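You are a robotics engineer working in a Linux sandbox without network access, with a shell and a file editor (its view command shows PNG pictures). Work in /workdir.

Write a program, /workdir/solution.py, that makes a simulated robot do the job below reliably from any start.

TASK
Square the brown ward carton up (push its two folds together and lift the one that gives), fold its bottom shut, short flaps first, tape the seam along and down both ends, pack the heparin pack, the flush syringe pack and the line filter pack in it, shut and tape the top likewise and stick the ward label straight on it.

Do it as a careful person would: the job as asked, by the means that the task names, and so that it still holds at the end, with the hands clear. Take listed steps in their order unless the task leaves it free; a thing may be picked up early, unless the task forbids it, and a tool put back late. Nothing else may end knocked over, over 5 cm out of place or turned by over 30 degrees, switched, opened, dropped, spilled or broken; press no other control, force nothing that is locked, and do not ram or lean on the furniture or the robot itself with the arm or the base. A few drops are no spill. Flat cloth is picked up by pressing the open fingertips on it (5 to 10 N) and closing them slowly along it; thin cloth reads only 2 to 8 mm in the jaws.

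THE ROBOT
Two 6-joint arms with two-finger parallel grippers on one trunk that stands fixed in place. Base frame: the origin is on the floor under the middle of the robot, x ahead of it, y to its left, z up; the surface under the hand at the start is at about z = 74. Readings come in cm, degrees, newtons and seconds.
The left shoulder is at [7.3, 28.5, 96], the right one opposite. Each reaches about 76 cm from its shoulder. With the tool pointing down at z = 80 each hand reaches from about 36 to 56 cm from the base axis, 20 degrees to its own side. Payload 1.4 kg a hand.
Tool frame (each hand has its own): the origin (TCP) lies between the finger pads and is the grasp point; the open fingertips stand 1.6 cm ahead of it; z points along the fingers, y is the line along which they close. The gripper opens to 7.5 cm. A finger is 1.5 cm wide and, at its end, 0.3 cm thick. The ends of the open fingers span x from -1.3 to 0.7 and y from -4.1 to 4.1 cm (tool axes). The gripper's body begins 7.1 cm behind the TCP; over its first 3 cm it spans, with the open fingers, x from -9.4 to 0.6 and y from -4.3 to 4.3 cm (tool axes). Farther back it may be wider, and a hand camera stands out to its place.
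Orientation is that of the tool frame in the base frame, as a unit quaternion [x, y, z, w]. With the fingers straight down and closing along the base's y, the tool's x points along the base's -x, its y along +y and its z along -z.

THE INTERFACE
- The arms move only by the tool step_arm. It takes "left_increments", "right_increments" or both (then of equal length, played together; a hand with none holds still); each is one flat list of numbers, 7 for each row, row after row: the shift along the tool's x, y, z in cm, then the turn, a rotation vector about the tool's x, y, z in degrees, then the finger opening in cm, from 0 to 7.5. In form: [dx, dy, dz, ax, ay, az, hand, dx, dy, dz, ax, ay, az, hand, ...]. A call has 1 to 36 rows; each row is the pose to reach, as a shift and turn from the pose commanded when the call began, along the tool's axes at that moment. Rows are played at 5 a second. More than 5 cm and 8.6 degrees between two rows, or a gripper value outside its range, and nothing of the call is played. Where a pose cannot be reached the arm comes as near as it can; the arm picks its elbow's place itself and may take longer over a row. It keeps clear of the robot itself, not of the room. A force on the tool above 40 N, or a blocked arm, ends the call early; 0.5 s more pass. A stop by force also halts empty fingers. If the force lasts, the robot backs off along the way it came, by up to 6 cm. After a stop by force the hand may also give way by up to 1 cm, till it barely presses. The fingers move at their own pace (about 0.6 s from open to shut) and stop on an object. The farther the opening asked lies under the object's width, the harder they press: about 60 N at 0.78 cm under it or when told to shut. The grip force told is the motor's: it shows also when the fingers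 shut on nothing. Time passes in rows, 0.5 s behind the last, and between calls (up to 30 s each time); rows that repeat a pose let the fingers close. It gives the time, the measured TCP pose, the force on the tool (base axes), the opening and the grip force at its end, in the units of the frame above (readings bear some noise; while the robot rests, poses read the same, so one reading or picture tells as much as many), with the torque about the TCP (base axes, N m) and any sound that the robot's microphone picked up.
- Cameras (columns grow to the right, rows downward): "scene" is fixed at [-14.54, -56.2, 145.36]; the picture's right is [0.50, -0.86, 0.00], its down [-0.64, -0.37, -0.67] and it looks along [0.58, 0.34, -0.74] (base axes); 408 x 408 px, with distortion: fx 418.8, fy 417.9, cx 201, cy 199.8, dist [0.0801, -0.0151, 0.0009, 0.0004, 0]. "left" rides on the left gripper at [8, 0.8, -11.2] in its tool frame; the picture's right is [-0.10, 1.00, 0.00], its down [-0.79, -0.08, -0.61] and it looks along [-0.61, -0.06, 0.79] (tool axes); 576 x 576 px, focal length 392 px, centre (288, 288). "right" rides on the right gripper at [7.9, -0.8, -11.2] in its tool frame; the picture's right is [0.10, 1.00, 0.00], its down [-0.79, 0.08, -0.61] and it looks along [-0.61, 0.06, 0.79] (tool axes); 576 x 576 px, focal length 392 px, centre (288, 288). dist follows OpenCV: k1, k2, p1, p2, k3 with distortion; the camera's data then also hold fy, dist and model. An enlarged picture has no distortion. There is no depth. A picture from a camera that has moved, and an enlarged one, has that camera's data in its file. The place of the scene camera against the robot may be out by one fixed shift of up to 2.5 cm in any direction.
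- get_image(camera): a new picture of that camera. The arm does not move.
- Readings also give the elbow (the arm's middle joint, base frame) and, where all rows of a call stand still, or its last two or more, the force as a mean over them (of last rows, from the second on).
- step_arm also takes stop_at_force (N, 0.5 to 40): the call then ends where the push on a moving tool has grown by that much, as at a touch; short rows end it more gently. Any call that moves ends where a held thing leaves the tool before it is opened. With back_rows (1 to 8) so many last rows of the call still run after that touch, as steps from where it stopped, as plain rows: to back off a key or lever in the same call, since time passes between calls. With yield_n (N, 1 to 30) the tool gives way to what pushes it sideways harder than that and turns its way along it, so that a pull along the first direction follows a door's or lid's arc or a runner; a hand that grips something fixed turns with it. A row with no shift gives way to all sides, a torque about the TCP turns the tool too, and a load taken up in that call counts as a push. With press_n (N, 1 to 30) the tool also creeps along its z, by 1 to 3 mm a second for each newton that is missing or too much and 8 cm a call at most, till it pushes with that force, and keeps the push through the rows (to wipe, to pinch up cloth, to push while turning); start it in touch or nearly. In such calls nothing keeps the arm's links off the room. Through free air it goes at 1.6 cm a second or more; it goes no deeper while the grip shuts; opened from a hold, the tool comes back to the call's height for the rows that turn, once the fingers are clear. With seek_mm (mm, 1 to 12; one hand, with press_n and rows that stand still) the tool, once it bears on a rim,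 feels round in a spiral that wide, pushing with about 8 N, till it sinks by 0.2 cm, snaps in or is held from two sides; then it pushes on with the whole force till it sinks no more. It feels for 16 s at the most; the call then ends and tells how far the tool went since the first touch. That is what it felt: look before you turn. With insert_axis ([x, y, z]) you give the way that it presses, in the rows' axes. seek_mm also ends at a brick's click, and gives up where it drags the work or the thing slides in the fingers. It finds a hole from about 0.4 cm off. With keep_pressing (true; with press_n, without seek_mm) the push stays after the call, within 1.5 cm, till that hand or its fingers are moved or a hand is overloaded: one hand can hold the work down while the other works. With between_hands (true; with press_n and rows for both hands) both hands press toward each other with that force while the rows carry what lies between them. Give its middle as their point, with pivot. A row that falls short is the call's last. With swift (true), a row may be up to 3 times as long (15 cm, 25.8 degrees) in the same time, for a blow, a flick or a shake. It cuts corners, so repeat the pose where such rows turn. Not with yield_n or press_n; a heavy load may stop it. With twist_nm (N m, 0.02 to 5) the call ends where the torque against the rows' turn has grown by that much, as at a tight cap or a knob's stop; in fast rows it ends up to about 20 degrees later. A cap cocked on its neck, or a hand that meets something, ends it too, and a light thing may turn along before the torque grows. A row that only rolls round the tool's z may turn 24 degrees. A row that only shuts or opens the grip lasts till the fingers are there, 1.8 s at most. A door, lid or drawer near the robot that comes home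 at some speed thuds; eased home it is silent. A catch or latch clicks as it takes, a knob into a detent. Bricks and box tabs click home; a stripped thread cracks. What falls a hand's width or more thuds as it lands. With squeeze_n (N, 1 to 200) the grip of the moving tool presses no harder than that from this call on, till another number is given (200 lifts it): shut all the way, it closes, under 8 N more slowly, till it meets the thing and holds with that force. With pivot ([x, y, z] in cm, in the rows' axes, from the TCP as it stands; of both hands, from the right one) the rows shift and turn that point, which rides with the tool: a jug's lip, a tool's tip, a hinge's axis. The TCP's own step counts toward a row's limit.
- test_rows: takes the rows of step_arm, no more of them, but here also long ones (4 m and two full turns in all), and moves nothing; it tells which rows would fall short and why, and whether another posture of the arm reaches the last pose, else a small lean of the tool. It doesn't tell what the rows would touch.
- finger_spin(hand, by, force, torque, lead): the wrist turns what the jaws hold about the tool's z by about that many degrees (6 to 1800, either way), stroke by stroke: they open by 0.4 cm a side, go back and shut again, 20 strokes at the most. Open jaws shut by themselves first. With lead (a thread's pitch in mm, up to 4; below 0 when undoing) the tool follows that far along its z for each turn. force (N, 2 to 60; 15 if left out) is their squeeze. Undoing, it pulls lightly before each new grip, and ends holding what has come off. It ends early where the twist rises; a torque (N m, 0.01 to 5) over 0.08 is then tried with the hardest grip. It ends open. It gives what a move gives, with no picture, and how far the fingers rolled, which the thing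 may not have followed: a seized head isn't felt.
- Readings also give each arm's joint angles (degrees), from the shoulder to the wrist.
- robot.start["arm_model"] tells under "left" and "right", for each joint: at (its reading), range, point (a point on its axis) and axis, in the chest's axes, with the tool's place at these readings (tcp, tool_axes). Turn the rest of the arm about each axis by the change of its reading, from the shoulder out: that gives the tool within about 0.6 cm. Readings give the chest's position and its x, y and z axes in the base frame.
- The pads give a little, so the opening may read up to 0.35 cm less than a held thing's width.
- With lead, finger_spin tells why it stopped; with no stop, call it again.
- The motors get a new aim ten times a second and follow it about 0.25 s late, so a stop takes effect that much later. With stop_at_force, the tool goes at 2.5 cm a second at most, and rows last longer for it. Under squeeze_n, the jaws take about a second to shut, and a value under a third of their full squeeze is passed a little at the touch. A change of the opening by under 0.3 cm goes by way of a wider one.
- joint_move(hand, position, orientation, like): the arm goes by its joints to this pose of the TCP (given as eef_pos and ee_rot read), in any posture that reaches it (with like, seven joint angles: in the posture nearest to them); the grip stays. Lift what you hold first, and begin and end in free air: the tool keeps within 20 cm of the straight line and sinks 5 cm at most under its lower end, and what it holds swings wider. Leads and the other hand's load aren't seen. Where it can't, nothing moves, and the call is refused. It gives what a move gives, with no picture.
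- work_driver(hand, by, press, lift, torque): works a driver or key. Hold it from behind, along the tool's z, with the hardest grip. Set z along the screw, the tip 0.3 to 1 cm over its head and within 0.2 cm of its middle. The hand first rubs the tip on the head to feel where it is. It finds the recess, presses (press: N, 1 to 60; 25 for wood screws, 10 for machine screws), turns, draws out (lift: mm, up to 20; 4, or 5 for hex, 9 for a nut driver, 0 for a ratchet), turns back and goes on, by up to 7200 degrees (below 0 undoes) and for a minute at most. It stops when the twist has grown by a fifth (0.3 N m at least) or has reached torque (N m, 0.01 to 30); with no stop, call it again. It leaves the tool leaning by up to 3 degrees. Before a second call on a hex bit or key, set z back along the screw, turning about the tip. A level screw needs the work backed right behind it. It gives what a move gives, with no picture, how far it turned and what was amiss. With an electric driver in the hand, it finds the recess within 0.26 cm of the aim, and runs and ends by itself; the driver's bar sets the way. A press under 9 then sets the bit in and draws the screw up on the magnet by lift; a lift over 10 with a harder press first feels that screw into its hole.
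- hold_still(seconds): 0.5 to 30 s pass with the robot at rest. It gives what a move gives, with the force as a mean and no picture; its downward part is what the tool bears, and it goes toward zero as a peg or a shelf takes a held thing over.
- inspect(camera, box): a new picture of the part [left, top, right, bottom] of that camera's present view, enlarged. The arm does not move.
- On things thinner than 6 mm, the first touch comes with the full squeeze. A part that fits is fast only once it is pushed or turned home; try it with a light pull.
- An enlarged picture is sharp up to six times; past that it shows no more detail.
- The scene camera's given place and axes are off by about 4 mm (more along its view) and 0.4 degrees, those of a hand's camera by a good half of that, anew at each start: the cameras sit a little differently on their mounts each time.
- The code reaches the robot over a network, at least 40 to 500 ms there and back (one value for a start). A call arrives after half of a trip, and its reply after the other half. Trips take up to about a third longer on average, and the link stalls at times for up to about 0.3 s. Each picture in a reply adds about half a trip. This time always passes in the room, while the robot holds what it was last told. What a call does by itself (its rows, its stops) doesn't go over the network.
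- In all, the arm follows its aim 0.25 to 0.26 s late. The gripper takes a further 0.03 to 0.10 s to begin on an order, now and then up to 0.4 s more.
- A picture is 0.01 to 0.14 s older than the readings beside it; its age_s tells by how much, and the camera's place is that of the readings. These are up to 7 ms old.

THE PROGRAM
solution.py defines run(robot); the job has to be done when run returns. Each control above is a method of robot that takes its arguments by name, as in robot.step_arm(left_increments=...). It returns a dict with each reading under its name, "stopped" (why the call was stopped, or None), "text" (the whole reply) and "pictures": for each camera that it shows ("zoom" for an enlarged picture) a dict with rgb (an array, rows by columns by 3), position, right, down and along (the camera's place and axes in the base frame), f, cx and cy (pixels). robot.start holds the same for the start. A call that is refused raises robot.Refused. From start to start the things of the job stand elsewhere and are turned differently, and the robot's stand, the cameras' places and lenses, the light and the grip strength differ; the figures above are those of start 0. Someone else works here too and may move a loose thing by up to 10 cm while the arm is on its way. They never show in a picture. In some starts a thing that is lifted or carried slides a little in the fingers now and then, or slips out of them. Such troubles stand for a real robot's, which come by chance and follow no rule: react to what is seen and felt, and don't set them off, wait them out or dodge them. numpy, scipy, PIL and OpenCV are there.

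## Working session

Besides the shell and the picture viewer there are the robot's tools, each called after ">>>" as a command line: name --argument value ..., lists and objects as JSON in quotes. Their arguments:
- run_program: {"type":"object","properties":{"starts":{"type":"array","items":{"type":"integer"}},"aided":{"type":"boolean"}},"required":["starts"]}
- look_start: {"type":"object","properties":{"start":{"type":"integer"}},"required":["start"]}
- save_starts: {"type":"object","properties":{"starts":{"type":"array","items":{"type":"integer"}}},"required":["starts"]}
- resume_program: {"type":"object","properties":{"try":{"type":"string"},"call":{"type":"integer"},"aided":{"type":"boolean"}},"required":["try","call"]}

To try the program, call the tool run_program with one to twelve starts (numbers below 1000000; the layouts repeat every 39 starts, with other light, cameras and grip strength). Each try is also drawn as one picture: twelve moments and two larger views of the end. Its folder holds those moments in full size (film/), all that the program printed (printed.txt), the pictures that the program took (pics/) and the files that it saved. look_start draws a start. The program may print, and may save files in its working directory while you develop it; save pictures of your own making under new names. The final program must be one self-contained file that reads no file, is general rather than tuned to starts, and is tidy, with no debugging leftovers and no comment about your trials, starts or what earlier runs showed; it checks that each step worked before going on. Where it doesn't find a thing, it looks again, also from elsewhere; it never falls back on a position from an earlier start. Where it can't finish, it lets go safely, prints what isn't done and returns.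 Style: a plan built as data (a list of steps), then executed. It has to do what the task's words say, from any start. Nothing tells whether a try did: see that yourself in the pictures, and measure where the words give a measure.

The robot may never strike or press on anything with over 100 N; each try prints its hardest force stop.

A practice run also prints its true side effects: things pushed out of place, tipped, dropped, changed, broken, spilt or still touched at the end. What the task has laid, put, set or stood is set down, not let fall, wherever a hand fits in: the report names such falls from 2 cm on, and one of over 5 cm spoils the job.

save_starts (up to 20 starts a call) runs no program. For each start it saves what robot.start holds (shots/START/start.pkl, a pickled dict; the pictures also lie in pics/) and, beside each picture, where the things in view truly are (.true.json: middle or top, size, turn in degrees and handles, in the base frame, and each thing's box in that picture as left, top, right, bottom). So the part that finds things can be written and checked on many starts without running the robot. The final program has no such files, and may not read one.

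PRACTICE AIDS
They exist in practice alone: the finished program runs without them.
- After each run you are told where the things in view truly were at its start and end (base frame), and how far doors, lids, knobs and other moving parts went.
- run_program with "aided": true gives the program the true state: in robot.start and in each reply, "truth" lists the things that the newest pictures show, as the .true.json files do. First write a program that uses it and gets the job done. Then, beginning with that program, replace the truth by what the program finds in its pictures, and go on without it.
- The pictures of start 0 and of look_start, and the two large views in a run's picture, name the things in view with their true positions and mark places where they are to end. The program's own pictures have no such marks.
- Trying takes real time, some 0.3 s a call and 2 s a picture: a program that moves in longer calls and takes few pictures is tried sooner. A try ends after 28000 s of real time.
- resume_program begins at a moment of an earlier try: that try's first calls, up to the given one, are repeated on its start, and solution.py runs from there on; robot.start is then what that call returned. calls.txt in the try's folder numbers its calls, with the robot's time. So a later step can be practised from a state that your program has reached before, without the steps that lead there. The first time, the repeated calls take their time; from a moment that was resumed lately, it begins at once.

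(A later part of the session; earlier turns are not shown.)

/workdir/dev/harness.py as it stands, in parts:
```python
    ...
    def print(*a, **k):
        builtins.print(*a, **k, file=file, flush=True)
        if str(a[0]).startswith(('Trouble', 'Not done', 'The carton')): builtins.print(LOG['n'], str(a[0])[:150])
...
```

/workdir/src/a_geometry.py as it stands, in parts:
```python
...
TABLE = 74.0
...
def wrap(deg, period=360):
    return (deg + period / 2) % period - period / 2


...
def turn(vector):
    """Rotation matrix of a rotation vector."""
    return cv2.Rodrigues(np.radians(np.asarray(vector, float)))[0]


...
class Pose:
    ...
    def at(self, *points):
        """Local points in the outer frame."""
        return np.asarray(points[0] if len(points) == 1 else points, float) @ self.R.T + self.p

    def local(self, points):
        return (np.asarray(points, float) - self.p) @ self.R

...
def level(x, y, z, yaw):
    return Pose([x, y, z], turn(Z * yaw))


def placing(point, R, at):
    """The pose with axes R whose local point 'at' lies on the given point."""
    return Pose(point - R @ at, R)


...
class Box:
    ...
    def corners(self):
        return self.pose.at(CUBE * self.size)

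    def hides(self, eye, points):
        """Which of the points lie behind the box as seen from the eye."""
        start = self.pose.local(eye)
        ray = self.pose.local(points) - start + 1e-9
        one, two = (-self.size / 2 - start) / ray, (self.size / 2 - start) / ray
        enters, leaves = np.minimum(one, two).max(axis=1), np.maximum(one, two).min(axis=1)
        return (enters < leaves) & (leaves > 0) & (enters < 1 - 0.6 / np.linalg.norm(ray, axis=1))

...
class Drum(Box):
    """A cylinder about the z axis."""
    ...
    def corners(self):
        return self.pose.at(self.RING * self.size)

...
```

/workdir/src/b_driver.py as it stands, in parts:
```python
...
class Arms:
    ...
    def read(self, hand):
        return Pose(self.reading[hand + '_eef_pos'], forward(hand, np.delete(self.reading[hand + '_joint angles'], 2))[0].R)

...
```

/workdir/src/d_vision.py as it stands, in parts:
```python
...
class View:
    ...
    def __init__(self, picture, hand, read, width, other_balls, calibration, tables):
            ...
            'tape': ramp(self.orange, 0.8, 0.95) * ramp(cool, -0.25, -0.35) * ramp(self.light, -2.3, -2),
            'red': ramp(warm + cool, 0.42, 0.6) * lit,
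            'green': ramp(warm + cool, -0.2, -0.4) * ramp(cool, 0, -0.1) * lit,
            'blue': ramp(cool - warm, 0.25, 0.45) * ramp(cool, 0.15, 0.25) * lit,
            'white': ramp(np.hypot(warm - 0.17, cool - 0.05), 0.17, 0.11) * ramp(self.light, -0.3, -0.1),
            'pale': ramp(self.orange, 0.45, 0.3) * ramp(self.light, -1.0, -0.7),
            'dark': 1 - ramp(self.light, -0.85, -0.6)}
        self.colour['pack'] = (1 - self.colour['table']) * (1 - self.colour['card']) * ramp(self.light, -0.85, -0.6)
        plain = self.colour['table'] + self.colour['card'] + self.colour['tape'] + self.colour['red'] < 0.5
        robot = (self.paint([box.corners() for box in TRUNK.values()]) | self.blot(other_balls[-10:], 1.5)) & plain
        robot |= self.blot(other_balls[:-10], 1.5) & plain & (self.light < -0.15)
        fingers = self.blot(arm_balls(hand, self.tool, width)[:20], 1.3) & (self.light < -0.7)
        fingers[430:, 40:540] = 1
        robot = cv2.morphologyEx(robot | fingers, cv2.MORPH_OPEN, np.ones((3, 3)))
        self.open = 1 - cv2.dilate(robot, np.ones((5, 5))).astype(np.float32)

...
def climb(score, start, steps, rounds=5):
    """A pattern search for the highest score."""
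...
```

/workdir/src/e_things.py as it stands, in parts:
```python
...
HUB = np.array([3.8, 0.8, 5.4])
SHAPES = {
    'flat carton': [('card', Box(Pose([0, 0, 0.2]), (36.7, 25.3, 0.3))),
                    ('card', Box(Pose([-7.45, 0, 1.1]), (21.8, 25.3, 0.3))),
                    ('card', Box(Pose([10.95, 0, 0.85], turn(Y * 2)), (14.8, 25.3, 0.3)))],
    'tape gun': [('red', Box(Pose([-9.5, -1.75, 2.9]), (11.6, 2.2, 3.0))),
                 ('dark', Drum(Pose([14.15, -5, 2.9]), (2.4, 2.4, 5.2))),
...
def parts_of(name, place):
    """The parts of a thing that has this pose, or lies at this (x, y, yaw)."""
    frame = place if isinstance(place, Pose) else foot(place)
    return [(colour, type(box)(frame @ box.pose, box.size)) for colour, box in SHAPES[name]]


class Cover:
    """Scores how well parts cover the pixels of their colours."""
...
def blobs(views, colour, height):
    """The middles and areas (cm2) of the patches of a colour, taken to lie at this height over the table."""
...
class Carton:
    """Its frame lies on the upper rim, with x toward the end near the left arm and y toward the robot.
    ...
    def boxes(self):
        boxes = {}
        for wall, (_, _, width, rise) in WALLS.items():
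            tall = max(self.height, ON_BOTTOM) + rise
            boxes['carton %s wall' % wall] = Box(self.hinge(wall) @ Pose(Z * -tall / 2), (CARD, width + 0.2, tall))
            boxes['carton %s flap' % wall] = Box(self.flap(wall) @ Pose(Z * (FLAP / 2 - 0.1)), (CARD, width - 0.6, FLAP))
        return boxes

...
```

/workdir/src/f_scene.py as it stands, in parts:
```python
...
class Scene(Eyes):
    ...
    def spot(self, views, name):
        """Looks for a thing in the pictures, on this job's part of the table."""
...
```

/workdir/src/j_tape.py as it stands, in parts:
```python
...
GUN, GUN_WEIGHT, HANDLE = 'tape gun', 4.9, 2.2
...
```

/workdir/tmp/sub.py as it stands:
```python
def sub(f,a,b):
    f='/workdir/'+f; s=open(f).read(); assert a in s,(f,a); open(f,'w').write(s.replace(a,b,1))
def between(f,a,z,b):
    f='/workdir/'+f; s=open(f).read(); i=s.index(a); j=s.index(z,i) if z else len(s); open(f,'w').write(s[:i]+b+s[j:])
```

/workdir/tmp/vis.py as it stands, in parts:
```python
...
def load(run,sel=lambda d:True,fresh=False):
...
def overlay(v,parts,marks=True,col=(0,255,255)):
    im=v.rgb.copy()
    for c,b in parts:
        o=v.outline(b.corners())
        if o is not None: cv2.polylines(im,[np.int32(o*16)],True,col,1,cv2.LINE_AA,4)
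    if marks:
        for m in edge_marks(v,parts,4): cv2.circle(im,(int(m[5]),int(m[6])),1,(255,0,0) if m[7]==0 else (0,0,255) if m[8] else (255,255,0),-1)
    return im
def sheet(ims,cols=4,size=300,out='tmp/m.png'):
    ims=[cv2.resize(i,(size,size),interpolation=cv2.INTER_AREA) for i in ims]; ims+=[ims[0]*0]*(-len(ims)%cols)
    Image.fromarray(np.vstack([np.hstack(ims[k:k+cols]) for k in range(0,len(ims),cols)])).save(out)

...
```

View /workdir/tmp/m.png

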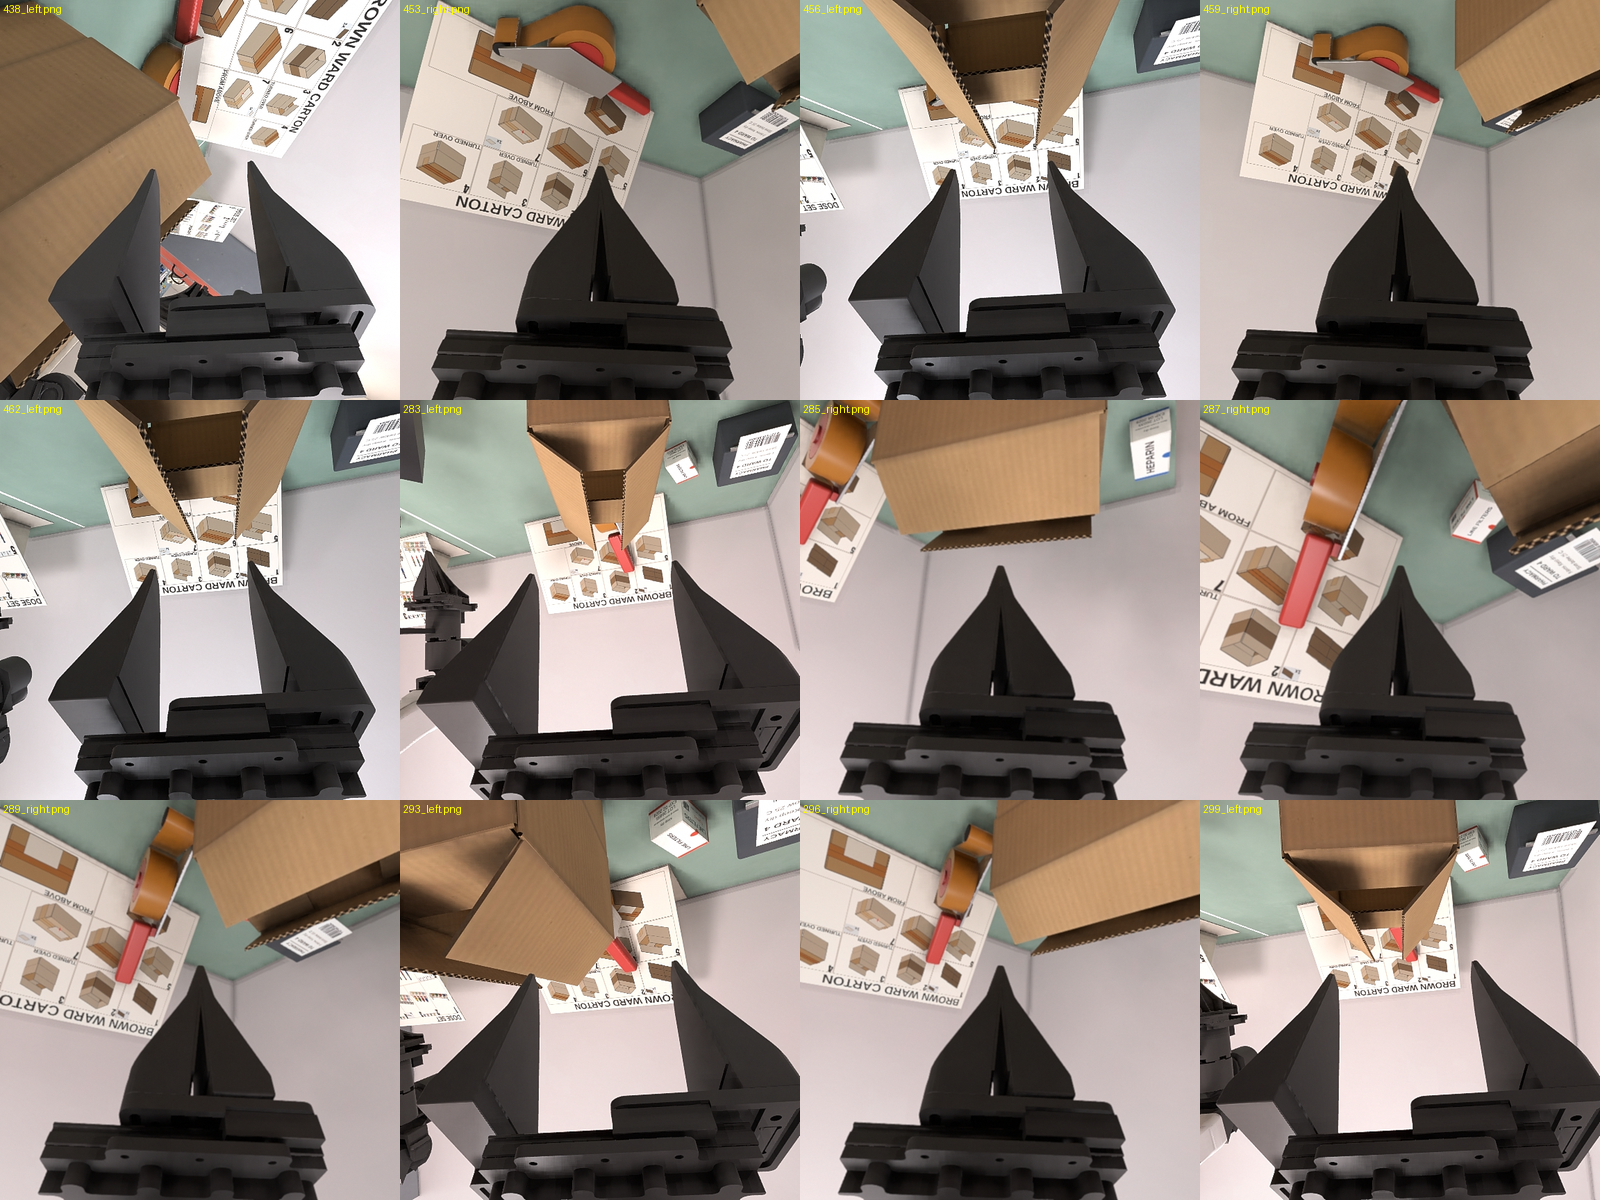

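```bash
cd /workdir && cat dev/mk.sh dev/resume.sh; grep -n "lying\|\.take(\|\.lay(\|^class " src/[j-n]*.py | cut -c1-170; cat > src/j_upright.py <<'E'


# ---------------------------------------------------------------- a tape gun that has fallen

PLATE = Box(level(5, -2.4, 0.15, -12), (19, 5.5, 0.3))
GUN_CORNERS = np.vstack([box.corners() for _, box in SHAPES[GUN]] + [PLATE.corners()])


def lying_gun(x, y, yaw, pitch, roll):
    """The frame of a gun that lies any way up, with its roll over x, y."""
    frame = placing(np.array([x, y, 0]), turn(Z * yaw) @ turn(Y * pitch) @ turn(X * roll), HUB - Z * 2.5)
    return frame + Z * (TABLE - frame.at(GUN_CORNERS)[:, 2].min())


def gun_as_seen(frame, eye):
    *body, (colour, hub) = parts_of(GUN, frame)
    side = frame.local(eye)[2]
    behind = [(colour, Drum(hub.pose @ Pose(Z * -4.9), hub.size)), ('steel', Box(frame @ PLATE.pose, PLATE.size))]
    return body + [(colour, hub)] * int(side > HUB[2]) + behind * int(side < 0)


def search_gun(views, starts, screens):
    """The lie that explains the pictures best, the evidence for it, and the share of its pixels that agree."""
    covers = [Cover([view], ['red', 'dark', 'tape', 'steel'], 4, screens) for view in views]

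    def sums(lie):
        frame = lying_gun(*lie)
        return np.sum([cover.sums(gun_as_seen(frame, view.eye.p)) for cover, view in zip(covers, views)], axis=0)

    def score(lie):
        return sums(lie)[0] - 0.3 * abs(wrap(lie[4], 90)) - 0.1 * abs(lie[3])

    tries = sorted((climb(score, start, (2.5, 2.5, 15, 10, 0), 1) for start in starts), key=lambda pair: -pair[0])[:6]
    _, lie = max((climb(score, start, (1.2, 1.2, 8, 6, 6), 3) for _, start in tries), key=lambda pair: pair[0])
    total, area = sums(lie)
    return lie, total, 0.5 + 0.5 * total / max(1, area)
E
cat > tmp/e1.py <<'E'
from sub import *
sub('src/d_vision.py',"        plain = self.colour['table']","        self.colour['steel'] = 0.5 - 0.5 * np.maximum(self.colour['tape'], self.colour['red'])\n        plain = self.colour['table']")
E
PYTHONPATH=tmp python3 tmp/e1.py; cat > tmp/t22.py <<'E'
exec(open('/workdir/tmp/vis.py').read()); import time
ims=[]
for run,ns in (('092_start5',(273,)),('094_start27',(378,)),('094_start27',(415,)),('094_start30',(119,)),('094_start31',(235,)),('094_start31',(237,)),('094_start35',(299,)),('094_start35',(304,)),('094_start35',(117,))):
    V=load('runs/'+run,lambda d:d['n'] in ns); d=V[0].rec
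    scr=list(Carton(*d['job'][1]).boxes().values()) if d['job'][1] and '35' not in run else []
    t=time.time()
    seeds=[spot for v in V for spot,area in blobs([v],'tape',4) if area>6 and not any(b.hides(v.eye.p,spot[None])[0] for b in scr)][:3]
    starts=[(*s[:2],yaw,0,roll) for s in seeds for yaw in range(0,360,30) for roll in (0,90,180,270)]
    if not starts: print(run,'none'); ims.append(V[0].rgb); continue
    lie,total,share=search_gun(V,starts,scr); F=lying_gun(*lie); T=d['T']['red tape gun']
    print(run,ns,len(seeds),lie.round(1),round(total),round(share,2),'centre',F.at(0,0,2.9).round(1),T['centre'],T['yaw'],T['tilt'],'handle',F.at(-9.5,-1.75,2.9).round(1),T['handles'],f'{time.time()-t:.0f}s')
    ims.append(overlay(V[0],gun_as_seen(F,V[0].eye.p),False))
sheet(ims,3,520)
E
OMP_NUM_THREADS=1 python3 tmp/t22.py
```

```text
#!/bin/bash
cd /workdir; cat src/*.py dev/harness.py "$@" > solution.py; python3 -m py_compile solution.py
#!/bin/bash
# usage: resume.sh RUNDIR STEPINDEX devfile [INDEX in devfile]; builds solution.py that goes on with that step
cd /workdir; F=$(ls $1/state_*_$2.pkl); N=$(basename $F | cut -d_ -f2); N=$((10#$N))
echo "RESUME=($N,${4:-$2},'$(base64 -w0 $F)')" > tmp/res.py; dev/mk.sh $3 tmp/res.py; echo "call $N"
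src/j_tape.py:21:class Taper(Folder):
src/j_tape.py:47:        self.held, self.lying, self.held_width = name, self.places[name], width
src/j_tape.py:99:            if self.hover(GUN, grip, 5) and self.take(GUN, grip, 5, HANDLE, Z * 0.7):
src/j_tape.py:101:                self.lay(GUN, place, 5)
src/j_tape.py:186:            if self.take(GUN, WORKING_GRIP, 4.5, HANDLE, Z * 4):
src/j_tape.py:191:                self.lay(GUN, self.gun_stage, 4.5)
src/j_tape.py:261:        self.lay(GUN, self.gun_stage, 4.5)
src/k_turn.py:21:class Carrier(Taper):
src/l_pack.py:20:class Packer(Carrier):
src/l_pack.py:50:            if self.hover(name, grip, OPEN) and self.take(name, grip, OPEN, PACKS[name][1][1], lift, PACK_SQUEEZE):
src/l_pack.py:51:                self.hold, self.lying = pack_grip(name, 1, lean, 0), self.lying + Z * 90 * (1 - end)
src/m_label.py:20:class Labeller(Packer):
src/n_plan.py:23:class Job(Labeller):
src/n_plan.py:45:            self.put(self.held, (*(self.pose('right') @ self.hold.inverse()).p[:2], self.lying[2]))
src/n_plan.py:53:            self.lay(self.held, self.lying, OPEN)
092_start5 (273,) 3 [ 45.7 -67.4  52.    0.  180. ] 129 0.76 centre [ 42.7 -69.9  76.6] [40.8, -69.2, 76.7] 57.0 176 handle [ 35.5 -76.3  76.6] [[34.2, -76.1, 76.1]] 3s
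094_start27 (378,) 3 [ 53.5 -54.6 210.   -3.  181.5] 580 0.8 centre [ 57.2 -53.4  76.6] [58.5, -52.6, 76.7] -149.0 176 handle [ 66.3 -50.1  76.1] [[67.4, -49.3, 76.1]] 4s
094_start27 (415,) 3 [ 53.2 -54.3 212.   -3.  180. ] 346 0.66 centre [ 56.9 -53.   76.5] [58.5, -52.6, 76.7] -149.0 176 handle [ 65.8 -49.5  76. ] [[67.4, -49.3, 76.1]] 3s
094_start30 (119,) 1 [ 33.8 -41.6 289.    0.    1.5] 131 0.9 centre [ 31.8 -38.3  77.1] [31.9, -40.0, 76.7] -3.0 176 handle [ 27.1 -29.9  77. ] [[22.6, -37.8, 76.1]] 1s
094_start31 (235,) 3 [ 53.1 -48.  144.   30.  270. ] 863 0.88 centre [ 55.5 -49.7  81.8] [57.3, -49.6, 82.1] 144.0 90 handle [ 61.4 -54.   88.1] [[62.9, -53.7, 88.6]] 3s
094_start31 (237,) 3 [ 52.3 -46.8 142.   34.5 261. ] 317 0.76 centre [ 54.3 -48.6  82.3] [57.3, -49.6, 82.1] 144.0 90 handle [ 59.6 -53.   89.1] [[62.9, -53.7, 88.6]] 3s
094_start35 none
094_start35 (304,) 3 [ 18.4 -22.2 -42.  -11.  270. ] 221 0.94 centre [ 15.5 -19.6  79.3] [49.4, -21.5, 78.9] 171.0 90 handle [  8.4 -13.2  79.2] [[58.7, -22.9, 77.2]] 2s
094_start35 (117,) 2 [  7.8 -59.3 330.    0.   -1.5] 1138 0.84 centre [  4.1 -58.   77. ] [4.7, -56.8, 76.9] -27.0 0 handle [ -5.  -54.8  77. ] [[-4.5, -54.2, 76.9]] 2s
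```

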